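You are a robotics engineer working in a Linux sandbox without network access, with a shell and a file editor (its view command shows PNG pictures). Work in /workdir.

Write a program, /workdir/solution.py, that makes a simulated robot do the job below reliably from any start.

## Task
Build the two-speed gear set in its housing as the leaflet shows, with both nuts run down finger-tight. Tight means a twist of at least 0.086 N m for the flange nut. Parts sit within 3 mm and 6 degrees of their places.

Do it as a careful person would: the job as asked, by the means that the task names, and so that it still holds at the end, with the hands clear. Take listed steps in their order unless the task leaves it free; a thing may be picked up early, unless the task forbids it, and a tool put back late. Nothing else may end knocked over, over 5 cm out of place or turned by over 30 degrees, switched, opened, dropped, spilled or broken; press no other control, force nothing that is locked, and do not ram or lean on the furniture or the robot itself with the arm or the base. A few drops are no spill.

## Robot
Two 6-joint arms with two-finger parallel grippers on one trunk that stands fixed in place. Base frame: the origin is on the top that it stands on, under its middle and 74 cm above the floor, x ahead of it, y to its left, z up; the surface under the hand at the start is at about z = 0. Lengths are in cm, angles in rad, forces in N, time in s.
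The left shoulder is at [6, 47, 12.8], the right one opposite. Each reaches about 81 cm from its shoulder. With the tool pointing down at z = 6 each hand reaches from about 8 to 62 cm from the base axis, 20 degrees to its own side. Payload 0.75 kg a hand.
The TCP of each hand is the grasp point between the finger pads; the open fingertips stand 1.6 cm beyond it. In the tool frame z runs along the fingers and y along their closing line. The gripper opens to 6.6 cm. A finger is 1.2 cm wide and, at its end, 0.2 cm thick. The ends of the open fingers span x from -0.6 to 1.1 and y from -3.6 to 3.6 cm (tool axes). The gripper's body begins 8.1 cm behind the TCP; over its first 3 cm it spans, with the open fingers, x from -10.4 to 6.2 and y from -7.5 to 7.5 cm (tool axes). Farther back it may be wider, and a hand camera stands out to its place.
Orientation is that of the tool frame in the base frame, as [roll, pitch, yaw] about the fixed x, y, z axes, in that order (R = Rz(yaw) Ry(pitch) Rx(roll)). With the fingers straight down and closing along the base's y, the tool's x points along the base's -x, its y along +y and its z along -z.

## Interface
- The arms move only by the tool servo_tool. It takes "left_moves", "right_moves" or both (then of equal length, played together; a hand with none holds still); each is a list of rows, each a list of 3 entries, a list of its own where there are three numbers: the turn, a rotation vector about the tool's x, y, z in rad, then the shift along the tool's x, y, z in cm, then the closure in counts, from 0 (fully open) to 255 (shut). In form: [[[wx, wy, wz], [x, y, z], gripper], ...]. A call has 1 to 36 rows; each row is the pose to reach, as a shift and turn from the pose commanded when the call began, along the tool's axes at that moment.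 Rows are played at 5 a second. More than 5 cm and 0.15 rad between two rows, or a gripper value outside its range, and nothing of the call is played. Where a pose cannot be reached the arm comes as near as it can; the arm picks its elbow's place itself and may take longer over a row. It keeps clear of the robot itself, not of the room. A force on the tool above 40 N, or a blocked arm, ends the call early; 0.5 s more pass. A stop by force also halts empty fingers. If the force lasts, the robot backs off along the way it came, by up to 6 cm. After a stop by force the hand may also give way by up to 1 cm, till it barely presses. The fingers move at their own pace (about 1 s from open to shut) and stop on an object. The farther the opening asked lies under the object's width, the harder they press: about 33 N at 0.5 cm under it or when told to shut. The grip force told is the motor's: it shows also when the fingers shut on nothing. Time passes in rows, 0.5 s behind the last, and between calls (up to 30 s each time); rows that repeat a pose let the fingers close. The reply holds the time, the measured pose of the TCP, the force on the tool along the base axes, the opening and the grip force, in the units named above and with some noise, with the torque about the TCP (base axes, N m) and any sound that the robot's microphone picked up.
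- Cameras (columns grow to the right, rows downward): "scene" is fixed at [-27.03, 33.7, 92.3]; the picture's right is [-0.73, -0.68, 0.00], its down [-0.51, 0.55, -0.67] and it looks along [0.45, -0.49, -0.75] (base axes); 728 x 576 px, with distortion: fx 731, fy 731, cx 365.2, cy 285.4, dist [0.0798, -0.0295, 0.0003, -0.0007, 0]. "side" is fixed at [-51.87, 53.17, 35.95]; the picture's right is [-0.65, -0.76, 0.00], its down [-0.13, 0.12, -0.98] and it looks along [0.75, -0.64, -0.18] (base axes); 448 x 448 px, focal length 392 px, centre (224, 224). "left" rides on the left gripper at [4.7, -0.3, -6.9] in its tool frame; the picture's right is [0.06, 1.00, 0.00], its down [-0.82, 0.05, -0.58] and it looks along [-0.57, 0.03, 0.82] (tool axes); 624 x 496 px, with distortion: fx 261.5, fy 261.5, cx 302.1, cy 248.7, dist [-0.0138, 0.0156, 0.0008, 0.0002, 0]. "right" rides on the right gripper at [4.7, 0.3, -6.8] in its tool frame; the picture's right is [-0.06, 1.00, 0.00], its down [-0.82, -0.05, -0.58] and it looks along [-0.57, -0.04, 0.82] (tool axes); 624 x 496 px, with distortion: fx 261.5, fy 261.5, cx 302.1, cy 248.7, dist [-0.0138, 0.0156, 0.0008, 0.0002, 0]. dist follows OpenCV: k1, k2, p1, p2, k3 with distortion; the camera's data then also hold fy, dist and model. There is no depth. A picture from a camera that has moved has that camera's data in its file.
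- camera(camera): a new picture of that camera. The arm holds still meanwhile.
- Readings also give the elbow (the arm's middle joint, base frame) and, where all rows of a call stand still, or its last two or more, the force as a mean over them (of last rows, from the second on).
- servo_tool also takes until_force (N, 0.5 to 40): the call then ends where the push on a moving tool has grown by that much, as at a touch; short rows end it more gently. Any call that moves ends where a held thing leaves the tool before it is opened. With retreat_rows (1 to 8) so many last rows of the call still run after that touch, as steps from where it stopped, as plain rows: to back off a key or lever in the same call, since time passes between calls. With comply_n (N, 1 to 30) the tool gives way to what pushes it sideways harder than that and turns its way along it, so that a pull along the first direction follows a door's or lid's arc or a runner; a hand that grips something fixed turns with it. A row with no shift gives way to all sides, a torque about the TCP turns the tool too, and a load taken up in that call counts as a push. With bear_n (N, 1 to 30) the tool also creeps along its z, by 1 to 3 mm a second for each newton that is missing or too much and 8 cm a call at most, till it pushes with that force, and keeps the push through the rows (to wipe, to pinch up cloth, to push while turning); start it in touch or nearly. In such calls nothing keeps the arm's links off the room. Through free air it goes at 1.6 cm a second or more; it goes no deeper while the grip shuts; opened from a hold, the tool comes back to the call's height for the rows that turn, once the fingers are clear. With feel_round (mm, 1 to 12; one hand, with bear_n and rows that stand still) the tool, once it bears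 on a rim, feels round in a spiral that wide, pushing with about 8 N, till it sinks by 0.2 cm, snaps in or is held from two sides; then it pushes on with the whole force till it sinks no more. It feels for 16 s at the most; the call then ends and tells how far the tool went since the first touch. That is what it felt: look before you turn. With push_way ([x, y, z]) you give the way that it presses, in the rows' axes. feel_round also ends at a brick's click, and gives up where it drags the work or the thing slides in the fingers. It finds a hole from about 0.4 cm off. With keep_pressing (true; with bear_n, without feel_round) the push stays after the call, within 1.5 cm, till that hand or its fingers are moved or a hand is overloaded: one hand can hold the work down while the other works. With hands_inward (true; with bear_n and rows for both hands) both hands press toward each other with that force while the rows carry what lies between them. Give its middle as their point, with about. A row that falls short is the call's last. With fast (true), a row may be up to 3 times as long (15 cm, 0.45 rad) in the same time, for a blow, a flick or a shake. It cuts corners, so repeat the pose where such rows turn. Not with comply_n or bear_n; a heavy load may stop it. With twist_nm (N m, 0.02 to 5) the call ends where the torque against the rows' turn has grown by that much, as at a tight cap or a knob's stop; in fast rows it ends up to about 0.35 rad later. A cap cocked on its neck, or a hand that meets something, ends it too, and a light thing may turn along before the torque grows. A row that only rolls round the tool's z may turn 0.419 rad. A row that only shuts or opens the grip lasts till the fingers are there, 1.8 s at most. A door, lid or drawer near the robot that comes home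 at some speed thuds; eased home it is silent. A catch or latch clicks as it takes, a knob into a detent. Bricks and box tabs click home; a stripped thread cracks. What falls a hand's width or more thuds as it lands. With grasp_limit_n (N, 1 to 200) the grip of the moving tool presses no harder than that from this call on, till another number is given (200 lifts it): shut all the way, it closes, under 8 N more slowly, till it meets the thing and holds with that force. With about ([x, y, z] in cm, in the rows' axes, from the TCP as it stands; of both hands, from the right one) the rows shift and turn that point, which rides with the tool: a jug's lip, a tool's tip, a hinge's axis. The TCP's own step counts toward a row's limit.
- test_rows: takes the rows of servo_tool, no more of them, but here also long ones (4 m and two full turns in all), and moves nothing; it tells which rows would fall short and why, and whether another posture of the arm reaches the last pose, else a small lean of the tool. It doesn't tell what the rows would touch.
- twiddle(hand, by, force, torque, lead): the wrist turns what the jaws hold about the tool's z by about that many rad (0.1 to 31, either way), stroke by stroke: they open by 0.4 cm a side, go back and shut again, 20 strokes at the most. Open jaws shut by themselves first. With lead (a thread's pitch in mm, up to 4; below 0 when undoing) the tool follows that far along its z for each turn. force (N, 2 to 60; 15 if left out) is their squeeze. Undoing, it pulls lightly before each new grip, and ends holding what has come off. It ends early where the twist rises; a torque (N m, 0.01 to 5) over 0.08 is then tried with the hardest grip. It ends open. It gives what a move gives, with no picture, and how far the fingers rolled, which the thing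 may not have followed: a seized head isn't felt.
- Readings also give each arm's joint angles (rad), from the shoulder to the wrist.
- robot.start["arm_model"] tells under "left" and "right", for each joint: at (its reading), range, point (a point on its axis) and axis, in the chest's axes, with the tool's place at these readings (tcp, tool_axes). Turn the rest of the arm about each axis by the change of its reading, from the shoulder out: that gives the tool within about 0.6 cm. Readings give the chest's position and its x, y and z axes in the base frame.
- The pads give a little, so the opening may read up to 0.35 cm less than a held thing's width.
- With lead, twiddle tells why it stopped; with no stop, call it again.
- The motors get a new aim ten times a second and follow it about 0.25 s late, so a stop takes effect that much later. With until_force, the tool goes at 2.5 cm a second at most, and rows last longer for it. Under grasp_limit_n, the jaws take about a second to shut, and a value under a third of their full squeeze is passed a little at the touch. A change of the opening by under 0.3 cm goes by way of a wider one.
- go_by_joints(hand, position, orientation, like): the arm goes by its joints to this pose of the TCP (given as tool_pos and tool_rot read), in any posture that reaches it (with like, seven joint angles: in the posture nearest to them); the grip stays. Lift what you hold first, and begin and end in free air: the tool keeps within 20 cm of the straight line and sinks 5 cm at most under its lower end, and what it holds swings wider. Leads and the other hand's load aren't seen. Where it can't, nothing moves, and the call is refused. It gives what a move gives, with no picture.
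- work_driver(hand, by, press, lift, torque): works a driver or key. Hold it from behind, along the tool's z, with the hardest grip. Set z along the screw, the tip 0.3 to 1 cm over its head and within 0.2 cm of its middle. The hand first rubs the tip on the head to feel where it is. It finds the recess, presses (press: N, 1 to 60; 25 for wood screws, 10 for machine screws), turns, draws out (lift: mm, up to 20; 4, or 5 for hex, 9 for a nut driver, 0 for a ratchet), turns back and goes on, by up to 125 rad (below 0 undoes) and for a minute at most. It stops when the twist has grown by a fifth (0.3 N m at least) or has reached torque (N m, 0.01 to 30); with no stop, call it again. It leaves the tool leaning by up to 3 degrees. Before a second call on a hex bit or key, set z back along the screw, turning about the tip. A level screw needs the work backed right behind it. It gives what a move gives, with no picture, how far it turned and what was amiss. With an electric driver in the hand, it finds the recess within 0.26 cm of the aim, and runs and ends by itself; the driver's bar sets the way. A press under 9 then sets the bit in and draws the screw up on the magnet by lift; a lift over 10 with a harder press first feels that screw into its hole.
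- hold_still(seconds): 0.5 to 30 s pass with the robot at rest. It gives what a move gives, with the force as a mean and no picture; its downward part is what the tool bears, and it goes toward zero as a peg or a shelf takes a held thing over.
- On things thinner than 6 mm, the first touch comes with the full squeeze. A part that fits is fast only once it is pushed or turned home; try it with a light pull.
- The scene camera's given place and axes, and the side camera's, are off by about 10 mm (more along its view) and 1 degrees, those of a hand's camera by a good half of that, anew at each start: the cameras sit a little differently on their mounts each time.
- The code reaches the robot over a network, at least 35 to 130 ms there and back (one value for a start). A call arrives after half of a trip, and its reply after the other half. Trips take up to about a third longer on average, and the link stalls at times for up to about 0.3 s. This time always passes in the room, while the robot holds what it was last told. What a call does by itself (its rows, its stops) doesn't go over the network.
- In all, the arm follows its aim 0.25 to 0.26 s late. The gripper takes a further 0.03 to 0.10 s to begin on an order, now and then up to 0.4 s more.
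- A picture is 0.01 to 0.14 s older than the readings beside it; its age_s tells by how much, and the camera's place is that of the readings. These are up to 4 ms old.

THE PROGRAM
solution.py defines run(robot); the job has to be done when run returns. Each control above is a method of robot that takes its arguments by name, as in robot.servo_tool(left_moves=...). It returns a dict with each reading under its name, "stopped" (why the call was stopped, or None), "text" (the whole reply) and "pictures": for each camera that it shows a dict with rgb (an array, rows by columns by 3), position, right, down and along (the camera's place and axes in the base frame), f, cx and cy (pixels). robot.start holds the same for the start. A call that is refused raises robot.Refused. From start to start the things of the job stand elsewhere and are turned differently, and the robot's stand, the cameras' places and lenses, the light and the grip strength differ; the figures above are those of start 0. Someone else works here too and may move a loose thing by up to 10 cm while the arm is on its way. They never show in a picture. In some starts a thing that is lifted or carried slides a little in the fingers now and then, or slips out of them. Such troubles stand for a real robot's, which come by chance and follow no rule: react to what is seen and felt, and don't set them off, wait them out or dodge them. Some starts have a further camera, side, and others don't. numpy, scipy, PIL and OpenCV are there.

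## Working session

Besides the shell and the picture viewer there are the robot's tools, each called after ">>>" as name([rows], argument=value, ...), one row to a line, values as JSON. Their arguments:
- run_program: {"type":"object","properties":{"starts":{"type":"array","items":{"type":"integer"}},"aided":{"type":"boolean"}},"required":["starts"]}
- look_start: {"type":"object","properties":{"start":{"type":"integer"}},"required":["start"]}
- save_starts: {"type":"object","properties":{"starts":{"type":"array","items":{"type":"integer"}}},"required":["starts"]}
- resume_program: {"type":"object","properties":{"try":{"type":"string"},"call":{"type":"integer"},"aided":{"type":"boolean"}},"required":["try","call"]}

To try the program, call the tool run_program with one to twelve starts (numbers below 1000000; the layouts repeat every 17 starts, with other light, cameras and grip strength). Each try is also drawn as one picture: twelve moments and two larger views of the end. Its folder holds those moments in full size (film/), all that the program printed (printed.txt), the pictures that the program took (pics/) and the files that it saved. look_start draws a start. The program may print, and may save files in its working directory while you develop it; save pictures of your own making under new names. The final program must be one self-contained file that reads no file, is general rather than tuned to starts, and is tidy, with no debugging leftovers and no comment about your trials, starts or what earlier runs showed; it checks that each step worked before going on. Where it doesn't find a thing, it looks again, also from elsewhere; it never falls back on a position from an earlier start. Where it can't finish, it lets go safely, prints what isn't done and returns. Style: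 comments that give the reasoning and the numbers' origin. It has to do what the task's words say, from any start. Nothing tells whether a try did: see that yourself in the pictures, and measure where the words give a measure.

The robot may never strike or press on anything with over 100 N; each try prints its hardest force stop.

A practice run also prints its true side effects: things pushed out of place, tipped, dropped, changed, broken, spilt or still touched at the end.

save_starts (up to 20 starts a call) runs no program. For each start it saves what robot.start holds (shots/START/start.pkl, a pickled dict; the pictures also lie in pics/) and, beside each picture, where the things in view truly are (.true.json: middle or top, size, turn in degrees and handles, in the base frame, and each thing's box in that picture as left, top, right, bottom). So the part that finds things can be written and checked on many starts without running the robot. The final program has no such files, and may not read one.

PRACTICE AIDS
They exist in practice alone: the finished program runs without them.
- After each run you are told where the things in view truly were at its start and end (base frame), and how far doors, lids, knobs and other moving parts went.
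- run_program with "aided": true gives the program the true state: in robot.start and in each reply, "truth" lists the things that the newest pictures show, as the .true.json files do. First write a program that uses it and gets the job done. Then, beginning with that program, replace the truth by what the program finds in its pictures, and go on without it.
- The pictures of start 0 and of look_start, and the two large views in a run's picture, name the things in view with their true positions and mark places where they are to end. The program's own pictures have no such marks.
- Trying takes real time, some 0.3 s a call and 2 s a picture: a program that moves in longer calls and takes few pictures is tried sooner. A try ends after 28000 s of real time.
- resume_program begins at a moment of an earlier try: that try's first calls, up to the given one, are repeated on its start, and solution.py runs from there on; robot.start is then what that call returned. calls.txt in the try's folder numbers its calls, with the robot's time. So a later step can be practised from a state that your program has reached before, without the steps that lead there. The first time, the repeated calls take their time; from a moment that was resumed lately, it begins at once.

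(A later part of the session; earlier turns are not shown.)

```bash
cd /workdir && cat src/f_bench.py dev/hook.py build.py lg dev/show.py dev/calls.py dev/sub.py dev/lib.py; ls runs
```

```text
# ---------------------------------------------------------------------------
# The bench: where things are, and how a hand gets about between them
# ---------------------------------------------------------------------------

ON_TABLE = {PLATE: 1, RACK: 1, FORK: 1, LARGE_DRIVE: 1, LARGE_DRIVEN: 1, SMALL_DRIVE: 1,
            SMALL_DRIVEN: 1, BEARING: 4, SLEEVE: 1, COLLAR: 1, NUT: 2}
# As far as the two hands reach.
TABLE = np.array(list(itertools.product(range(2, 63, 4), range(-54, 55, 4), [1.0])))


def hand_pose(point, heading, pitch=0.0):
    """The tool at a point, its camera looking along heading, its fingers raised by pitch."""
    return shift(*point) @ about(Z, heading) @ about(Y, -pitch) @ DOWN


def ground_tints(view, shape, pose, gap):
    """The colours of the ground just outside a shape."""
    corners = np.vstack([slab.outline for slab in shape.slabs]).astype(np.float32)
    points, ways = along(cv2.convexHull(corners)[:, 0], 60)
    points = np.insert(points + gap * ways[:, ::-1] * [1, -1], 2, 0, 1)
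    return view.tints(carry(pose, points[~shape.hides(points, (inv(pose) @ view.pose)[:3, 3])]))


def colour_of(view, shape, pose):
    """A part's colour, judged against the table round it so that the light cancels."""
    light, red, blue = (np.median(view.tints(carry(pose, shape.patch), (shape, pose)), 0)
                        - np.median(ground_tints(view, shape, pose, 1.2), 0))
    if max(red, -blue) > 0.22:
        return "red" if red > -blue else "bronze"
    # Black and grey parts stay bluish even where they glare.
    return "bright" if light - 3 * blue > -0.35 else "dark"


class Bench:
    def __init__(self, robot):
        self.robot = robot
        self.arms = [Arm(robot, side) for side in SHOULDERS]
        self.housing = Thing(HOUSING, np.eye(4))
        self.posts = [Thing(POST, np.eye(4))] + [Thing(ARM_FOOT, shift(*at[:2]))
                                                 for at in SHOULDERS.values()]
        self.loose, self.built, self.working = [], [], None

    @property
    def things(self):
        return [self.housing] + self.built + self.loose

    # -- getting about --

    def room(self, points, but=None, floor=0.0):
        """The least distance of each set of points from all that rises above floor."""
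        nearest = np.full(points.shape[:-2], 5.0)
        for thing in self.things + self.posts:
            reach = norm(points[..., :2] - thing.pose[:2, 3], axis=-1).min()
            if thing is not but and reach < thing.shape.radius + 5:
                local = carry(inv(thing.pose), points)
                for slab in thing.shape.slabs:
                    if thing.pose[2, 3] + slab.high[2] > floor:
                        nearest = np.minimum(nearest, slab.distance(local).min(-1))
        return nearest

    def travel(self, arm, goal, rest=1):
        """Up, across and down, high enough for the hand and its load to pass everything."""
        self.working = arm
        for other in self.arms:
            if other is not arm and abs(other.tool[1, 3]) < 40:
                self.fly(other, self.parking(other))
        self.fly(arm, goal, rest)

    def parking(self, arm):
        x, y, _ = SHOULDERS[arm.side]
        return hand_pose((x + 22, 0.92 * y, 18), 0.0)

    def fly(self, arm, goal, rest=0):
        arm.slack = np.eye(4)
        points, pivot = hand_points(max(arm.width, arm.opening)), [0, 0, TIP_Z]
        if arm.held:
            load = [np.insert(slab.outline[::2], 2, 0, 1) for slab in arm.held.shape.slabs]
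            points, pivot = np.vstack([points, carry(arm.hold, np.vstack(load))]), arm.hold[:3, 3]
        start = arm.tool
        # Round the camera post, the way leads through the middle of the arm's own side.
        halfway = arm.line(start, goal, 5.0)
        aside = halfway[len(halfway) // 2].copy()
        aside[:2, 3] = 26, SHOULDERS[arm.side][1] / 2
        ways = []
        for stops, height in itertools.product(([start, goal], [start, aside, goal]), range(4, 20, 2)):
            tops = [shift(z=max(height - carry(pose, pivot)[2], 0)) @ pose for pose in stops]
            tops = [arm.leaned(pose, carry(pose, pivot)) for pose in tops]
            across = [pose for a, b in zip(tops, tops[1:]) for pose in arm.line(a, b, 1.5)]
            ways.append((self.room(carry(np.array(across), points)).min(), tops))
            if ways[-1][0] > 1.4:
                break
        room, tops = max(ways, key=lambda way: way[0])
        dbg("fly", arm.side, goal[:3, 3], "room", room, "z", tops[0][2, 3], len(tops))
        stops = [a for a, b in zip(tops + [goal], [start] + tops) if not np.allclose(a, b)]
        if stops and not arm.move(*stops, rest=rest):
            raise Trouble(f"the {arm.side} arm was stopped on its way")

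    def viewpoint(self, arm, point, distance, spin=0.0, lean=0.0, pitch=0.0):
        """A pose from which the point shows beyond the fingertips, 7 degrees off the tool's z."""
        outward = point - SHOULDERS[arm.side]
        pose = (shift(*point) @ about(Z, np.arctan2(outward[1], outward[0])) @ about(Y, -lean)
                @ hand_pose((0, 0, 0), spin, pitch)
                @ shift(0.13 * distance - arm.mount[0, 3], 0, -distance - arm.mount[2, 3]))
        return arm.leaned(pose, point)

    # -- the housing, and the arms' errors measured against it --

    def spot_housing(self):
        view = View(self.robot.camera(camera="scene")["pictures"]["scene"])
        places = Plan(view, (30, 0), 36, HOUSING.face, 0.25).find(HOUSING, 3)
        fits = [view.fit(HOUSING, pose @ about(Z, yaw), doubt(1, 1, 0.02, 0.05), (6, 4, 3, 2, 1.5))
                for _, pose in places for yaw in (0, PI)]
        best = max(fits, key=lambda fit: fit.share)
        self.housing.pose = shift(*best.pose[:2, 3]) @ about(Z, yaw_of(best.pose))

    def solve(self, arms, housing_doubt=1e-4):
        """Fit the arms' trims, and the housing's place, to all sightings."""
        def housing(v):
            return self.housing.pose @ step([v[0], v[1], 0, 0, 0, v[2] / 50])

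        def errors(v):
            trims = zip(arms, v[3:].reshape(len(arms), -1))
            return np.concatenate([arm.misfit(trim, housing(v)) for arm, trim in trims]
                                  + [v[:3] / housing_doubt])

        now = np.concatenate([np.zeros(3)] + [arm.trim for arm in arms])
        best = least_squares(errors, now, method="lm", ftol=1e-4).x
        self.housing.pose = housing(best)
        for arm, trim in zip(arms, best[3:].reshape(len(arms), -1)):
            arm.trim = trim

    def calibrate(self):
        """Each hand looks at the housing in five postures; the pictures serve the search too."""
        for arm in self.arms:
            arm.move(self.parking(arm))
        self.spot_housing()
        taken = []
        for arm in self.arms:
            for way in (30, 0, 0.5), (25, 1.3, 0.1, 0.3), (23, 2.5, 0.3), (22, 0.3), (25, -1.3, 0.1, 0.3):
                self.travel(arm, self.viewpoint(arm, carry(self.housing.pose, DECK * UP), *way), 2)
                view = arm.look([self.housing])
                taken.append((arm, arm.joints, view))
                spread = arm.spread(self.housing.pose, np.full(6, 0.025)) + doubt(1, 1, 0.01, 0.02)
                view.things = []
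                fit = view.hunt(HOUSING, self.housing.pose, spread / (1 + len(arm.sightings)) ** 2, 40, 40)
                if fit.share > 0.7:
                    arm.note(view, fit)
                    self.solve(self.arms, 1.5)
        for arm, joints, view in taken:
            view.pose, view.things = arm.true_tool(joints, arm.trim) @ arm.mount, self.things
            arm.view = view
        for arm in self.arms:
            arm.table_tint = np.nanmedian(np.vstack([ground_tints(view, HOUSING, self.housing.pose, 2.5)
                                                     for own, _, view in taken if own is arm]), 0)
        for arm, _, view in taken:
            self.scan(arm, view)

    def sight(self, arm, learn=False):
        """A picture near the housing; the housing in it tells where the hand truly is."""
        view = arm.look(self.things)
        fingers_only = view.free.copy()
        if arm.held:
            for slab in arm.held.shape.slabs:
                corners = [np.insert(slab.outline, 2, z, 1) for z in (slab.low[2], slab.high[2])]
                view.cover(carry(arm.tool @ arm.hold, np.vstack(corners)))
        fit = view.fit(HOUSING, self.housing.pose, arm.spread(self.housing.pose))
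        if fit.share < 0.6:
            fit = view.hunt(HOUSING, self.housing.pose, 9 * arm.spread(self.housing.pose), 4, 16)
        view.free = fingers_only
        dbg("  sight", fit.share, fit.count, between(arm.tool, self.housing.pose @ inv(fit.pose) @ arm.tool) * [10, 10, 10, 1e3, 1e3, 1e3])
        if fit.share >= 0.6:
            if learn:
                arm.note(view, fit)
                self.solve([arm])
            view.pose = self.housing.pose @ inv(fit.pose) @ view.pose
            arm.slack = inv(arm.tool) @ view.pose @ inv(arm.mount)
        return view

    # -- finding parts --

    def missing(self):
        known = [thing.shape for thing in self.things + [arm.held for arm in self.arms] if thing]
        return [shape for shape, count in ON_TABLE.items() if known.count(shape) < count]

    def candidates(self, arm, view, shape, plan):
        """Places in a plan that have the shape's edges and colour, and bare table all round."""
        def looks_right(pose):
            _, red, blue = (ground_tints(view, shape, pose, 0.1 + 0.15 * shape.radius) - arm.table_tint).T
            bare = (abs(red + blue) < 0.07) & (abs(red - blue) < 0.18)
            return bare.mean() > 0.7 and colour_of(view, shape, pose) == shape.colour

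        for merit, pose in plan.find(shape, 8 if shape.radius < 3 else 3):
            if merit > 0.2 and norm(view.pose[:3, 3] - pose[:3, 3]) < 45 and looks_right(pose):
                fit = view.fit(shape, pose, doubt(0.5, 0.2, 0.01, 0.2), (4, 3, 2, 1.5))
                whole = len(shape.edges((inv(fit.pose) @ view.pose)[:3, 3])[0])
                least = 0.55 if 1.7 < shape.radius < 3 else 0.72
                if fit.count > 0.7 * whole and fit.share > least and looks_right(fit.pose):
                    yield fit

    def scan(self, arm, view):
        """Enter the missing things that a picture shows on the table."""
        ray = view.pose[:3, :3] @ [0, -0.35, 1]
        middle, plans = view.pose[:3, 3] - ray * view.pose[2, 3] / ray[2], {}
        for shape in self.missing():
            key = shape.face, 0.125 if shape.radius < 3 else 0.25
            if key not in plans:
                plans[key] = Plan(view, middle, 25, *key)
            for fit in self.candidates(arm, view, shape, plans[key]):
                if shape in self.missing() and self.room(fit.pose[None, :3, 3]) > 0.5:
                    dbg("found", shape.name, fit.pose[:3, 3], fit.share)
                    self.loose.append(Thing(shape, fit.pose))

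    def search(self, shapes, near=(28, 0), spread=60):
        """Look over the table, first round the likeliest place, till the shapes are found."""
        likely = np.exp(-norm(TABLE[:, :2] - near, axis=1) / spread)
        lookouts = []
        for arm, x, y, heading in itertools.product(self.arms, (16, 27, 38), (0.3, 0.6, 0.9),
                                                    (0, -1.5, 1.5, 3.1)):
            pose = hand_pose((x, y * SHOULDERS[arm.side][1], 23), heading, 0.25)
            if arm.margin(pose) > 0 and self.room(carry(pose, hand_points(FULL_OPEN))) > 2:
                arm.view.pose = pose @ arm.mount
                covered = norm(TABLE - arm.view.pose[:3, 3], axis=1) < 42
                for corner in itertools.product((-2, 2), (-2, 2), [0]):
                    covered &= arm.view.shows(TABLE + corner)
                lookouts.append((arm, pose, covered))

        def worth(lookout):
            arm, pose, covered = lookout
            effort = 4 + abs(arm.joints_for(pose) - arm.joints).max() + 6 * (arm is not self.working)
            return likely @ covered / effort

        for _ in range(24):
            if not set(shapes) & set(self.missing()):
                return
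            lookouts.sort(key=worth)
            arm, pose, covered = lookouts.pop()
            likely[covered] *= 0.15
            arm.opening = FULL_OPEN
            self.travel(arm, pose)
            self.scan(arm, arm.look(self.things))
        names = [shape.name for shape in self.missing() if shape in shapes]
        if names:
            raise Trouble("not found: " + ", ".join(names))


# ---- development hooks (not part of the final file) ----
import pickle as _pk, time as _time, traceback as _tb, sys as _sys, io as _io, os as _os, glob as _glob
np.set_printoptions(precision=2,suppress=True,linewidth=190)
_SH={k:v for k,v in list(globals().items()) if isinstance(v,Shape)}
_CL={k:v for k,v in list(globals().items()) if isinstance(v,type) and v.__module__==Shape.__module__}
_NM={id(v):k for k,v in {**_SH,**_CL}.items()}
class _P(_pk.Pickler):
    def persistent_id(s,o): return 'robot' if isinstance(o,_Log) else 'view' if isinstance(o,View) else _NM.get(id(o))
class _U(_pk.Unpickler):
    def persistent_load(s,k): return _L if k=='robot' else None if k=='view' else globals()[k]
_L=None
def _stack(): 
    f=_sys._getframe(2); o=[]
    while f and f.f_code.co_name not in('run',):
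        if not f.f_code.co_name.startswith(('_','<')): o.append(f.f_code.co_name)
        f=f.f_back
    return o[::-1]
def _rec(kind,**k):
    if _L: _pk.dump(dict(k,kind=kind,call=_L.n,t=_L.t,stack=_stack()),_L.f); _L.f.flush()
def dbg(*a):
    if _L: print('[%d %.0fs]'%(_L.n,_L.t),*[round(float(x),3) if isinstance(x,(float,np.floating)) else x for x in a],file=_L.txt,flush=True)
class _Log:
    def __init__(s,robot):
        s.r=robot; s.start=robot.start; s.Refused=robot.Refused; s.f=open('rec.pkl','wb'); s.txt=open('dbg.txt','w'); s.n=0; s.t=0; s.truth=None; _os.makedirs('im',exist_ok=True)
    def __getattr__(s,n):
        def _f(**k):
            r=getattr(s.r,n)(**k); s.n+=1; s.t=r.get('time_s',s.t); q=dict(r); q['pictures']={}
            if r.get('truth'): s.truth=r['truth']
            for c,p in r.get('pictures',{}).items():
                p['id']='%d_%s'%(s.n,c); cv2.imwrite('im/%s.png'%p['id'],p['rgb'][...,::-1]); q['pictures'][c]=dict(p,rgb=None)
            _rec('call',name=n,args=k,reply=q)
            if n!='camera':
                x=[l for l in r['text'].split('\n') if l.strip() and not l.startswith(('left_','right_','chest','time_s')) and 'joints allow' not in l]
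                if r['stopped'] or x: dbg('   >>',n,x or r['stopped'])
            return r
        return _f
def _wrap(cls,name,after):
    f=getattr(cls,name)
    def _g(s,*a,**k):
        r=f(s,*a,**k); after(s,r,*a,**k); return r
    setattr(cls,name,_g)
def _v(s,r,p,things=()): s.id=p.get('id'); s.covers=[]
_wrap(View,'__init__',_v)
_wrap(View,'cover',lambda s,r,c,margin=4: s.covers.append((carry(inv(s.pose),c),margin)))
def _fit(s,r,shape,pose,spread,reaches=(5,3,2,1.5),expected=None,**k):
    _rec('fit',view=s.id,cam=s.pose,shape=_NM.get(id(shape)),pose=pose,spread=spread,reaches=reaches,expected=expected,fit=tuple(r),things=[(_NM.get(id(t.shape)),t.pose) for t in s.things],covers=list(s.covers))
_wrap(View,'fit',_fit)
def _look(s,v,*a,**k): _rec('look',view=v.id,cam=v.pose,side=s.side,joints=s.joints,tool=s.tool,covers=list(v.covers),width=s.width)
_wrap(Arm,'look',_look)
def _play(s,r,aims,**k): _rec('play',side=s.side,aim=aims[-1],n=len(aims),joints=s.joints,tool=s.tool,ok=r)
_wrap(Arm,'play',_play)
def save(o,name='end'):
    with open('state_%s.pkl'%name,'wb') as f: _P(f).dump(o)
    dbg('STATE',name)
def load(run,name):
    with open(_glob.glob('/workdir/runs/%s*/state_%s.pkl'%(run,name))[0],'rb') as f: return _U(f).load()
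_run=run
def run(robot):
    global _L
    _L=_Log(robot); t=_time.time()
    try: (globals().get('dev_run') or _run)(_L)
    except Exception as e: m=' > '.join('%s:%d'%(f.name,f.lineno) for f in _tb.extract_tb(e.__traceback__))+' '+repr(e); print(m); dbg('EXC',m)
    print('calls',_L.n,'sim',_L.t,'real',round(_time.time()-t),'cpu',round(_time.process_time()))
def truth_near(goal,r=1.5,name=''):
    return ['%s %s z%s tilt%s yaw%s'%(t['name'],t['centre'][:2],t['foot_top_z'],t['tilt'],t['yaw']) for t in (_L.truth or []) if norm(np.array(t['centre'][:2])-goal[:2,3])<r and name in t['name']]
def resume(robot,run,k):
    job=load(run,k)
    for arm in job.arms: arm.view=View(robot.camera(camera=arm.side)['pictures'][arm.side])
    return job
def truth_off(pose,shape):
    c=carry(pose,{'shift fork':[-2.3,0,1.2],'bearing plate':[0,-1.15,.5]}.get(shape.name,[0,0,{'shaft':8.2,' rail':6.8}.get(shape.name[-5:],round(shape.height+.01,1))/2]))
    T=[t for t in (_L.truth or []) if shape.name in t['name']]
    if not T: return ''
    t=min(T,key=lambda t:norm(c-t['centre']))
    return 'ERR %s tilt%s yaw%.0f'%(np.round((c-t['centre'])*10,1),t['tilt'],wrap(np.degrees(yaw_of(pose))-t['yaw'],360/shape.fold) if shape.fold else 0)
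import sys,glob,re
src=''.join(open(f).read() for f in sorted(glob.glob('/workdir/src/*.py')))
if 'final' in sys.argv:
    src=''.join(l for l in src.splitlines(True) if not re.match(r'\s*(dbg|save)\(',l))
    src=src.rstrip()+'\n'
else:
    src+='\n'+open('/workdir/dev/hook.py').read()+''.join(open(f).read() for f in sys.argv[1:])
compile(src,'solution.py','exec'); open('/workdir/solution.py','w').write(src)
#!/bin/bash
cat /workdir/runs/$1*/dbg.txt | python3 -c "
import sys,re
for l in sys.stdin:
    l=re.sub(r'\[([-\d. e+]+)\]',lambda m:'['+' '.join('%.1f'%float(x) for x in m.group(1).split())+']',l)
    print(re.sub(' +',' ',l.rstrip()).replace('array','')[:${W:-200}])"
# show.py run k crop id id ... : the last fits of each picture
import sys; sys.path.insert(0,'/workdir/dev')
exec(open('/workdir/dev/lib.py').read())
R=Run(sys.argv[1]); k=float(sys.argv[2]); crop=eval(sys.argv[3]); ims=[]
for a in sys.argv[4:]:
    raw=a.endswith('r'); a=a.rstrip('r')
    n=[p for p in R.pics if p.startswith(a+'_')][0]
    F=[e for e in R.of('fit') if e['view']==n]; best={}
    for e in F:
        key=(e['shape'],tuple(np.round(e['fit'][0][:2,3]/3)))
        if key not in best or e['fit'][1]>best[key]['fit'][1]: best[key]=e
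    im=cv2.imread(f'{R.dir}/im/{n}.png'); im=cv2.LUT(im,(255*(np.arange(256)/255)**float(os.environ.get('G',1))).astype('u1')); im=cv2.resize(im,None,fx=k,fy=k,interpolation=cv2.INTER_CUBIC)
    for e,col in zip([] if raw else best.values(),itertools.cycle([(0,255,0),(255,0,255),(0,255,255),(0,0,255)])):
        v=R.view(dict(e,covers=e['covers'] if e['shape']=='HOUSING' else e['covers'][:6])); M=e['fit'][0]
        if not e['shape']: continue
        P,W=v.edges(globals()[e['shape']],M)
        for p in v.pixels(carry(M,P)): cv2.circle(im,tuple(np.rint(((p+.5)*k-.5)*16).astype(int)),14,col,-1,cv2.LINE_AA,4)
    if crop:
        x0,y0,x1,y1=(int(c*k) for c in crop); im=im[y0:y1,x0:x1].copy()
    cv2.putText(im,n,(3,14),0,.45,(0,0,0),3); cv2.putText(im,n,(3,14),0,.45,(255,255,255),1); ims.append(im)
mont(ims,min(len(ims),int(os.environ.get('C',2))),'/workdir/v/a.png')
import sys; sys.path.insert(0,'/workdir/dev')
exec(open('/workdir/dev/lib.py').read())
R=Run(sys.argv[1]); a,b=int(sys.argv[2]),int(sys.argv[3])
for e in R.of('call'):
    if a<=e['call']<=b and e['name']!='camera':
        r=e['reply']; s='right' if 'right_moves' in e['args'] or e['args'].get('hand')=='right' else 'left'
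        print(e['call'],e['t'],e['name'][:5],len(e['args'].get(s+'_moves',())),'/'.join(e['stack'][-5:-2]),r[s+'_tool_pos'],'F',r[s+'_force'],'M',r[s+'_wrist_torque'],'w',r[s+'_grip_width'],r[s+'_grip_force'],(r['stopped'] or '')[:60])
def sub(f,a,b):
    f={'a':'src/a_geom.py','b':'src/b_shape.py','c':'src/c_parts.py','d':'src/d_view.py','e':'src/e_arm.py','f':'src/f_bench.py','g':'src/g_job.py'}.get(f,f)
    s=open(f).read(); assert s.count(a)==1,(f,a,s.count(a)); open(f,'w').write(s.replace(a,b))
import glob,os,sys,pickle,json,time
for _f in sorted(glob.glob('/workdir/src/*.py')): exec(compile(open(_f).read(),_f,'exec'))
from mont import mont
np.set_printoptions(precision=3,suppress=True,linewidth=190)
NAMES={id(v):k for k,v in list(globals().items()) if isinstance(v,Shape)}
_vi=View.__init__
def _init(s,p,things=()):
    _vi(s,p,things); s.rgb=p['rgb']
View.__init__=_init
def start(s): return pickle.load(open(f'/workdir/shots/{s}/start.pkl','rb'))
def draw(v,items,k=2,crop=None,text=None,gamma=1,mask=True,at=None):
    im=cv2.LUT(np.ascontiguousarray(v.rgb[...,::-1]),(255*(np.arange(256)/255)**gamma).astype('u1'))
    if mask: im[cv2.morphologyEx(v.free,cv2.MORPH_GRADIENT,np.ones((2,2),'u1'))>0]=(255,120,0)
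    im=cv2.resize(im,None,fx=k,fy=k,interpolation=cv2.INTER_CUBIC)
    for (shape,M),col in zip(items,itertools.cycle([(0,255,0),(0,0,255),(255,0,255),(0,255,255)])):
        P,W=v.edges(shape,M)
        for p in v.pixels(carry(M,P)): cv2.circle(im,tuple(np.rint(((p+.5)*k-.5)*16).astype(int)),14,col,-1,cv2.LINE_AA,4)
    if crop:
        s,M=items[0]; c=v.pixels(carry(M,s.points.mean(0)))*k if at is None else np.array(at)*k
        im=cv2.getRectSubPix(im,(crop,crop) if np.isscalar(crop) else crop,tuple(np.clip(np.rint(c),0,[im.shape[1]-2,im.shape[0]-2])+.5))
    if text: cv2.putText(im,text,(3,14),0,.45,(0,0,0),3); cv2.putText(im,text,(3,14),0,.45,(255,255,255),1)
    return im
exec(open('/workdir/dev/hook.py').read()); np.set_printoptions(precision=3,suppress=True,linewidth=190)
class Run:
    def __init__(s,name):
        s.dir=(glob.glob(f'/workdir/runs/{name}') or glob.glob(f'/workdir/runs/{name}*'))[0]; s.name=os.path.basename(s.dir); s.E=[]; f=open(s.dir+'/rec.pkl','rb')
        while True:
            try: s.E.append(pickle.load(f))
            except Exception: break
        s.pics={p['id']:p for e in s.of('call') for p in e['reply']['pictures'].values()}
    def of(s,kind): return [e for e in s.E if e['kind']==kind]
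    def view(s,e):
        v=View(dict(s.pics[e['view']],rgb=cv2.imread(f"{s.dir}/im/{e['view']}.png")[...,::-1]),[Thing(globals()[n],p) for n,p in e.get('things',()) if n]); v.pose=e['cam']
        for c,m in e['covers']: v.cover(carry(v.pose,c),m)
        return v
    def state(s,name='end'):
        with open(f'{s.dir}/state_{name}.pkl','rb') as f: return _U(f).load()
def runs(pat): return [Run(os.path.basename(d)) for d in sorted(glob.glob(f'/workdir/runs/{pat}*')) if os.path.exists(d+'/rec.pkl')]
from truth import layout
TN={'ball bearing':'BEARING','input shaft':'INPUT_SHAFT','output shaft':'OUTPUT_SHAFT','small drive gear':'SMALL_DRIVE','large driven gear':'LARGE_DRIVEN','large drive gear':'LARGE_DRIVE','small driven gear':'SMALL_DRIVEN','grooved shift collar':'COLLAR','spacer sleeve':'SLEEVE','shift fork':'FORK','bearing plate':'PLATE','flange nut':'NUT','shift rail':'RAIL'}
def truepose(t):
    n=TN[t['name']]; M=shift(*t['centre'][:2],t['foot_top_z'][0])@about(Z,np.radians(t['yaw']))
    return n,M@{'FORK':shift(2.3),'PLATE':shift(0,1.15)}.get(n,np.eye(4))
def truelayout(R):
    T=[truepose(t) for t in layout(int(R.name.split('start')[1])%17)]
    return T+[('RACK',shift(*M[:2,3])) for n,M in T if n=='OUTPUT_SHAFT']
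def calviews(R,b):
    for e in R.of('look'):
        a=[a for a in b.arms if a.side==e['side']][0]; tool=a.true_tool(e['joints'],a.trim)
        v=R.view(dict(e,cam=tool@a.mount,covers=[])); v.things=[b.housing]
        for side,backs in itertools.product((-1,1),((0,1.5),(1.5,3),(3,7))): v.cover(carry(tool,finger_corners(e['width'],side,backs)))
        yield v
002_start0
003_start1
004_start22
004_start5
005_start6
006_start6
007_start6
008_start5
009_start0
009_start1
010_start12
010_start13
010_start14
010_start2
010_start4
010_start8
011_start15
011_start9
012_start15
013_start15
014_start15
015_start15
016_start15
017_start15
018_start15
019_start15
020_start15
021_start0
021_start15
022_start15
023_start15
024_start0
024_start1
024_start2
024_start3
```

```bash
cd /workdir && ./lg 024_start3 | sed -n '/STATE 0/,$p' | head -120
```

```text
[45 105s] STATE 0
[45 105s] STEP ball bearing left 0.529 pitch 0.0 place 75.102
[45 105s] fly left [4.5 25.9 6.9] room 4.27 z 16.385 2
[47 108s] examine [(0.86, 125, ([ 0.13, -0.24, 0.11, -0.01, -0. , -0. ]))]
[49 111s] examine [(0.94, 125, ([-0.01, -0. , -0.01, 0. , 0. , 0. ]))]
[49 111s] grasp off [1.5 0.1 -0.2 0.3 4.2 -1.6]
[50 112s] gripped 3.08 [0.1 1.6 0.2 4.2 0.3 1.6]
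[51 114s] fly left [25.8 7.2 6.0] room 1.627 z 10.098 2
[53 119s] sight 0.833 215 [0.3 -0.7 -0.4 2.9 -0.7 -1.1]
[53 119s] held 0.913 115 [-0.1 -0.3 -1.7 5.7 -1.6 0.0] 3.08 ERR [-3.5 -3.4 1.8] tilt0 yaw0
[54 121s] bring 2.7 [-0.5 -0.2 0.6 4.4 3.3 4.1] 3.08
[55 121s] sight 0.831 183 [-0.1 -0.3 -0.4 0.4 -1.9 -1.5]
[55 121s] held 0.922 116 [-0.0 -0.2 -0.2 -5.5 0.3 0.0] 3.08 ERR [-2.9 -3.4 1.0] tilt0 yaw0
[56 123s] bring 1.85 [-0.9 0.1 2.1 -0.4 3.9 -0.2] 3.08
[57 123s] sight 0.87 169 [-0.1 -0.2 -0.1 0.4 -1.6 -1.7]
[57 123s] held 0.914 105 [0.0 -0.1 -0.1 -2.5 0.0 0.0] 3.08 ERR [-2.8 -3.2 1.0] tilt0 yaw0
[60 126s] sight 0.822 230 [0.2 -0.4 -0.1 1.4 -0.9 -0.9]
[60 126s] seated 0.923 117 [-0.3 0.6 1.1 -2.6 4.4 0.2] ERR [-2.7 -3.1 1.1] tilt0 yaw0
[60 126s] TRUTH ['ball bearing [26.0, 7.1] z[1.9, 2.9] tilt0 yaw-126.0']
[60 126s] STATE 1
[60 126s] STEP ball bearing left 0.468 pitch 0.0 place -104.898
[60 126s] fly left [41.0 42.7 7.0] room 1.526 z 13.7 2
[62 131s] examine [(0.88, 129, ([ 0.03, 0.01, -0.01, -0. , -0. , 0. ]))]
[64 134s] examine [(0.89, 122, ([ 0.05, -0.04, 0. , -0. , -0. , 0. ]))]
[64 134s] grasp off [-0.7 -0.7 -0.3 3.9 -2.8 -0.1]
[65 135s] gripped 3.08 [1.1 0.0 0.3 -0.8 -4.8 0.1]
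[66 137s] fly left [25.7 2.6 6.0] room 1.518 z 14.089 2
[67 139s] >> servo_tool ['heard: thud', 'stopped in row 9 (left hand): the held thing left the tool; the commanded pose is now the measured one']
[67 139s] TROUBLE the left arm was stopped on its way ['ball bearing [30.1, 36.6] z[0.0, 1.0] tilt0 yaw-79.0', 'ball bearing [28.6, 25.6] z[0.0, 1.0] tilt0 yaw47.0', 'ball bearing [41.1, 41.2] z[0.0, 
[68 141s] STEP ball bearing left 0.467 pitch 0.0 place -104.898
[68 141s] fly left [41.1 42.7 7.0] room 2.944 z 14.109 2
[70 143s] examine [(0.92, 129, ([ 0.64, -0.6 , 0.04, -0. , 0. , -0. ]))]
[72 145s] examine [(0.89, 122, ([-0.01, -0.04, -0.02, -0. , 0. , -0. ]))]
[72 145s] grasp off [-0.2 -0.7 0.3 -1.8 -2.8 4.1]
[73 146s] gripped 3.09 [0.6 -0.3 -0.3 3.2 -0.7 -4.1]
[74 148s] fly left [25.7 2.6 6.0] room 1.516 z 14.152 2
[76 153s] sight 0.782 216 [0.5 -0.2 0.0 3.0 1.7 -0.2]
[76 153s] held 0.973 113 [0.1 -0.1 0.1 -0.5 2.6 -0.0] 3.09 ERR [-2.9 -1.0 0.4] tilt0 yaw0
[77 155s] bring 2.7 [-0.3 1.1 0.6 1.0 1.5 -1.9] 3.09
[78 155s] sight 0.81 189 [0.5 -0.1 0.1 2.1 2.0 -0.0]
[78 155s] held 0.965 113 [-0.0 -0.0 0.0 0.6 0.5 -0.0] 3.09 ERR [-3.0 -1.2 0.4] tilt0 yaw0
[79 157s] bring 1.85 [-0.2 1.5 4.9 2.5 1.2 1.0] 3.09
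[80 163s] wiggle 1.838 [-0.0 0.2 3.7 0.4 0.4 -2.0] 3.09
[81 163s] sight 0.829 170 [0.5 -0.2 0.1 2.2 2.6 0.3]
[81 163s] held 0.913 104 [0.2 0.1 0.9 63.8 -57.3 0.3] 3.09 ERR [-2.6 -1.6 0.8] tilt8 yaw0
[82 165s] bring 2.578 [-0.9 0.5 0.4 -0.7 3.2 3.0] 3.09
[83 166s] bring 1.728 [-0.2 0.7 5.8 4.2 -0.5 1.0] 3.1
[84 172s] wiggle 1.81 [-0.3 -0.3 4.1 -0.0 1.0 -1.9] 3.1
[85 172s] sight 0.818 170 [0.3 0.2 -0.1 2.4 1.8 0.1]
[85 172s] held 0.915 106 [0.2 0.2 0.6 50.4 -47.2 0.5] 3.1 ERR [-2.4 -1.5 1.7] tilt9 yaw0
[86 174s] bring 2.573 [-0.6 -0.1 -0.1 -1.9 -2.7 2.8] 3.1
[87 175s] bring 1.723 [-0.4 -0.1 5.5 0.4 -3.3 2.6] 3.1
[88 181s] wiggle 1.769 [-0.5 -0.1 5.0 1.2 3.1 1.0] 3.1
[89 181s] sight 0.866 164 [0.6 -0.0 0.1 2.8 0.8 -0.6]
[89 181s] held 0.99 105 [0.1 0.2 0.2 40.3 -38.1 0.5] 3.1 ERR [-2.4 -0.7 1.6] tilt8 yaw0
[90 183s] bring 2.56 [-0.4 -0.0 0.4 1.9 -2.1 3.2] 3.09
[91 184s] bring 1.71 [-0.1 0.2 6.4 3.3 -2.2 1.1] 3.1
[92 190s] wiggle 1.846 [-0.4 -0.3 4.6 1.4 2.9 -3.3] 3.09
[93 190s] sight 0.876 169 [0.4 0.1 -0.0 2.6 0.6 0.2]
[93 190s] held 0.991 114 [0.2 0.2 0.0 43.2 -41.6 0.6] 3.09 ERR [-2.6 -1.5 0.9] tilt10 yaw0
[94 192s] bring 2.588 [-0.6 0.2 -0.4 1.8 -5.0 -1.7] 3.09
[95 193s] bring 1.738 [-0.3 0.8 6.8 5.5 1.5 0.6] 3.09
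[96 199s] wiggle 1.922 [-0.4 -0.3 3.8 3.4 3.6 -1.4] 3.09
[97 199s] sight 0.901 161 [0.5 0.1 0.0 2.9 0.5 0.5]
[97 199s] held 0.966 119 [0.2 0.2 -0.1 26.3 -25.3 0.4] 3.09 ERR [-2.4 -1.2 1.7] tilt8 yaw0
[98 200s] bring 2.572 [-0.3 0.4 0.3 2.5 0.7 3.7] 3.09
[99 202s] bring 1.722 [0.1 0.2 6.2 3.9 -0.7 1.7] 3.1
[100 207s] wiggle 1.842 [0.0 -0.2 4.8 1.1 2.1 -2.2] 3.09
[100 207s] TROUBLE the ball bearing does not go in ['ball bearing [30.1, 36.6] z[0.0, 1.0] tilt0 yaw-79.0', 'ball bearing [28.6, 25.6] z[0.0, 1.0] tilt0 yaw47.0', 'ball bearing [26.0, 2.8] z[1.9, 3.5]
[100 207s] EXC run:1594 > run:1529 > do:1518 > recover:1481 Trouble('still holding')
```

```bash
cd /workdir && for s in 1 2; do ./lg 024_start$s | sed -n '/STATE 0/,$p' | grep -v "sight\|fly" | head -48; echo; done
```

```text
[47 100s] STATE 0
[47 100s] STEP ball bearing left 0.544 pitch 0.0 place 74.64
[49 103s] examine [(0.92, 132, ([-0.06, 0.03, -0.23, 0. , -0. , 0. ]))]
[51 105s] examine [(0.91, 124, ([-0.02, -0.1 , 0.01, 0. , 0. , 0. ]))]
[51 105s] grasp off [0.6 -2.2 -0.2 -5.3 1.1 3.6]
[52 107s] gripped 3.07 [-0.6 -2.1 0.2 5.3 1.1 -3.6]
[55 113s] held 0.892 111 [-0.2 -0.0 0.4 3.1 13.3 -0.1] 3.07 ERR [-0.9 -1.6 0.7] tilt0 yaw0
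[56 116s] bring 2.7 [0.3 -0.7 -0.4 -2.8 2.4 5.0] 3.07
[57 116s] held 0.973 111 [-0.1 0.0 0.1 1.4 3.4 -0.0] 3.07 ERR [-1.3 -0.6 0.3] tilt0 yaw0
[58 117s] bring 1.85 [-0.6 -0.4 2.5 -3.7 6.1 -2.8] 3.07
[59 119s] bring 1.6 [-0.6 -0.4 4.9 -4.9 5.2 1.2] 3.07
[60 124s] wiggle 1.6 [-1.0 -0.8 4.9 -4.8 4.1 -2.7] 3.07
[61 124s] held 0.961 102 [0.1 0.0 -0.1 0.8 -6.1 0.1] 3.07 ERR [-0.8 -1.7 0.2] tilt0 yaw0
[62 126s] bring 2.424 [0.2 0.4 -0.9 1.1 -7.0 -2.6] 3.07
[63 127s] bring 1.6 [-1.2 -0.4 4.7 -2.8 0.0 -3.3] 3.07
[64 127s] held 0.961 102 [0.0 0.0 -0.0 0.4 -1.2 0.0] 3.07 ERR [-1.1 -1.0 0.1] tilt0 yaw0
[65 129s] bring 1.6 [-0.8 -0.4 5.0 -1.9 -1.4 -2.9] 3.07
[66 134s] wiggle 1.605 [-1.4 -1.0 5.1 -7.1 8.6 -1.4] 3.07
[67 134s] held 0.961 102 [0.0 -0.0 -0.0 -0.7 -0.9 0.0] 3.07 ERR [-0.8 -1.6 0.1] tilt1 yaw0
[68 136s] bring 2.414 [-0.1 -0.4 -0.4 -3.0 -1.0 -1.1] 3.07
[69 137s] bring 1.6 [-1.2 -0.5 4.9 -2.8 3.0 -5.6] 3.07
[70 142s] wiggle 1.6 [-1.4 -0.9 5.0 -5.3 6.3 5.2] 3.07
[71 142s] held 0.961 102 [-0.0 -0.0 -0.0 -0.2 0.1 -0.0] 3.07 ERR [-0.7 -1.3 0.1] tilt0 yaw0
[72 144s] bring 2.41 [0.3 -0.6 -0.5 -0.6 -5.1 6.0] 3.07
[73 145s] bring 1.6 [-0.9 -0.1 4.5 -1.4 1.9 1.2] 3.07
[74 145s] held 0.97 101 [0.0 0.0 -0.0 -0.6 -1.4 0.0] 3.07 ERR [-1.1 -1.0 0.0] tilt0 yaw0
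[75 147s] bring 1.6 [-1.2 -0.3 4.8 -1.2 3.8 -3.1] 3.07
[76 152s] wiggle 1.6 [-1.2 -0.8 5.0 -5.5 4.0 3.9] 3.07
[77 152s] held 0.971 102 [0.0 -0.0 -0.0 -0.4 -0.9 0.0] 3.07 ERR [-0.7 -1.4 0.1] tilt0 yaw0
[78 154s] bring 2.407 [-0.8 -0.0 1.0 -0.2 3.7 2.3] 3.07
[79 156s] bring 1.6 [-0.9 -0.1 4.7 -1.9 5.8 -0.4] 3.07
[80 156s] held 0.96 101 [-0.0 -0.0 0.0 -0.8 1.0 -0.0] 3.07 ERR [-1.1 -1.1 0.0] tilt0 yaw0
[81 157s] bring 1.6 [-0.9 -0.3 4.8 -2.8 6.9 -1.1] 3.07
[82 162s] wiggle 1.6 [-1.1 -0.9 5.1 -4.8 1.9 0.2] 3.07
[83 162s] held 0.96 101 [0.0 0.0 -0.0 0.1 -0.8 0.0] 3.07 ERR [-0.7 -1.5 0.1] tilt0 yaw0
[84 164s] bring 2.409 [-0.9 -0.5 -0.7 -0.6 4.0 -1.6] 3.07
[85 166s] bring 1.6 [-1.3 -0.1 4.6 -6.6 6.2 -1.2] 3.07
[86 166s] held 0.98 101 [0.0 0.0 -0.0 0.1 0.0 -0.0] 3.07 ERR [-1.2 -1.1 0.1] tilt1 yaw0
[87 167s] bring 1.6 [-1.2 -0.3 4.7 -4.5 6.1 -3.9] 3.07
[88 167s] held 0.971 102 [-0.0 -0.0 0.0 -1.1 0.9 -0.0] 3.07 ERR [-1.2 -1.2 0.1] tilt1 yaw0
[89 169s] bring 1.6 [-1.4 -0.5 4.7 -4.3 7.3 3.1] 3.07
[90 174s] wiggle 1.6 [-1.2 -0.5 4.7 -4.0 6.2 -1.8] 3.07
[90 174s] TROUBLE the ball bearing does not go in ['ball bearing [26.2, 33.5] z[0.0, 1.0] tilt0 yaw-130.0', 'ball bearing [26.0, 7.1] z[2.1, 3.1] tilt1 yaw-152.0', 'ball bearing [41.6, 28.2] z[0.0, 1.
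[90 174s] EXC run:1594 > run:1529 > do:1518 > recover:1481 Trouble('still holding')

[48 103s] STATE 0
[48 103s] STEP ball bearing right 0.601 pitch 0.0 place 89.87
[51 110s] examine [(0.93, 130, ([-0.07, -0.25, 0.24, 0. , -0. , 0. ]))]
[53 112s] examine [(0.92, 122, ([-0.01, -0. , -0.03, 0. , -0. , 0. ]))]
[53 112s] grasp off [0.2 -0.1 0.3 0.0 -1.0 -2.2]
[54 114s] gripped 3.04 [0.1 -0.2 -0.3 0.9 -0.3 2.2]
[57 119s] held 0.919 111 [0.2 1.0 -0.0 8.5 -1.6 0.0] 3.03 ERR [-1.3 2.6 0.9] tilt0 yaw0
[58 122s] bring 2.7 [-0.2 -0.4 -0.6 -0.7 -2.5 0.5] 3.03
[59 122s] held 0.973 111 [-0.0 -0.0 0.1 -0.8 1.1 -0.0] 3.03 ERR [-1.0 2.3 0.6] tilt0 yaw0
[60 123s] bring 1.85 [0.2 -0.5 1.1 -1.9 -0.4 -1.2] 3.03
[61 123s] held 0.971 103 [0.0 0.1 -0.1 6.6 -1.7 0.0] 3.03 ERR [-1.4 3.2 0.5] tilt0 yaw0
[64 126s] seated 0.983 117 [-0.1 -0.0 1.1 0.7 -4.2 -1.6] ERR [-1.4 2.4 1.1] tilt0 yaw0
[64 126s] TRUTH ['ball bearing [26.0, -7.9] z[1.9, 2.9] tilt0 yaw-165.0']
[64 126s] STATE 1
[64 126s] STEP ball bearing left 1.726 pitch 0.3 place -60.13
[67 133s] examine [(0.89, 123, ([-0.02, 0.09, 0.01, -0. , 0. , -0. ]))]
[69 136s] examine [(0.96, 123, ([-0. , -0.02, -0.08, 0. , 0. , 0. ]))]
[69 136s] grasp off [-0.5 -0.9 0.0 -1.5 -6.3 -2.2]
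[70 137s] gripped 3.06 [0.1 -1.0 0.1 -2.5 -5.9 2.6]
[73 143s] held 0.947 114 [0.1 -0.1 0.1 -1.4 -3.4 0.0] 3.06 ERR [-1.3 2.7 0.0] tilt0 yaw0
[74 145s] bring 2.7 [-0.5 0.3 -0.4 -0.9 1.1 -0.1] 3.06
[75 145s] held 0.974 115 [0.1 -0.0 -0.1 0.5 -1.1 0.0] 3.06 ERR [-1.3 3.1 0.5] tilt0 yaw0
[76 147s] bring 1.85 [0.0 -0.7 3.1 -3.1 -2.9 -2.0] 3.06
[77 152s] wiggle 1.657 [0.1 -1.1 5.1 -2.0 -1.0 -4.7] 3.06
[78 152s] held 0.971 103 [-0.2 0.1 0.2 1.4 3.5 -0.0] 3.06 ERR [-1.6 2.9 0.6] tilt0 yaw0
[79 154s] bring 2.464 [1.5 -1.8 4.4 -7.0 -7.5 0.4] 3.06
[80 156s] bring 1.614 [0.4 -1.0 5.5 -1.9 -3.5 0.6] 3.04
[81 161s] wiggle 1.664 [0.5 -1.0 5.1 -6.9 -8.8 1.2] 3.06
[82 161s] held 0.98 102 [0.1 -0.1 0.4 -37.6 -66.7 0.1] 3.06 ERR [-1.5 3.0 1.1] tilt5 yaw0
[83 163s] bring 2.514 [-1.2 0.4 -1.0 0.5 0.5 -1.6] 3.06
[84 165s] bring 1.664 [-0.1 -0.8 4.9 -1.9 -4.0 -1.1] 3.06
[85 170s] wiggle 1.654 [-0.1 -0.9 5.1 -4.6 -4.9 0.2] 3.06
[86 170s] held 0.961 102 [0.1 -0.1 -0.1 -1.4 -3.6 0.0] 3.06 ERR [-1.6 3.0 0.4] tilt1 yaw0
[87 172s] bring 2.438 [-0.3 0.1 -0.6 2.6 -2.3 2.6] 3.06
[88 173s] bring 1.6 [0.3 -0.8 5.2 -3.9 -4.3 -1.3] 3.06
[89 179s] wiggle 1.619 [0.3 -0.9 5.2 -2.9 -2.4 -3.9] 3.06
[90 179s] held 0.961 103 [0.0 -0.0 -0.1 0.8 1.4 -0.0] 3.06 ERR [-1.6 2.9 0.3] tilt0 yaw0
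[91 180s] bring 2.428 [1.1 -0.6 -0.5 -0.4 -4.5 2.9] 3.06
[92 182s] bring 1.6 [0.1 -0.7 5.3 -2.9 -3.1 0.5] 3.06
[93 187s] wiggle 1.627 [-0.1 -0.7 5.1 -2.8 -2.8 -4.5] 3.06
[94 187s] held 0.951 102 [0.2 -0.2 0.4 -42.6 -74.9 0.2] 3.06 ERR [-1.7 3.3 0.7] tilt6 yaw0
[95 189s] bring 2.47 [-0.7 0.1 0.4 0.1 -1.3 -1.0] 3.06
[96 191s] bring 1.62 [0.2 -1.0 5.0 -5.2 -5.3 -3.1] 3.06
[97 196s] wiggle 1.624 [0.3 -0.8 5.0 -4.3 -7.9 -6.3] 3.06
[97 196s] TROUBLE the ball bearing does not go in ['ball bearing [26.0, -12.0] z[2.0, 3.0] tilt0 yaw-174.0', 'ball bearing [26.0, -7.9] z[1.9, 2.9] tilt0 yaw-165.0', 'ball bearing [18.8, 17.1] z[0.0, 
[97 196s] EXC run:1594 > run:1529 > do:1518 > recover:1481 Trouble('still holding')
```

View /workdir/start0/pics/000_scene.png

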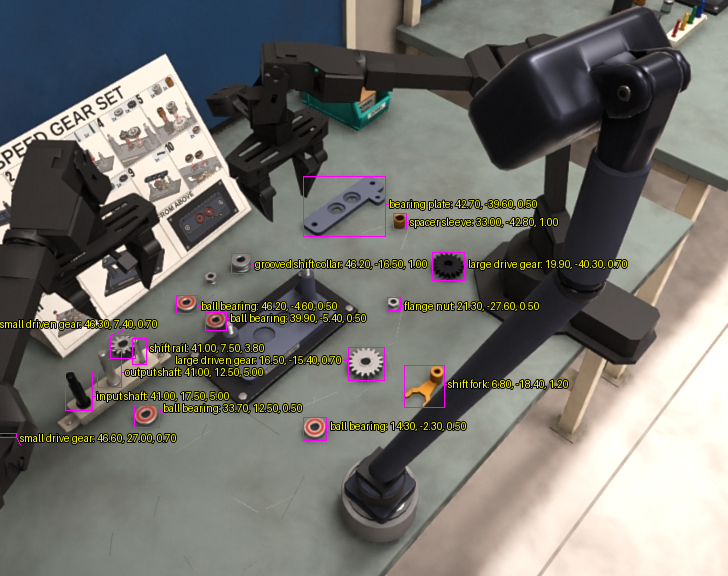

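```bash
cd /workdir && C=2 python dev/show.py 024_start3 2 100,100,520,460 55 78 81 60
```

```text
(no output)
```

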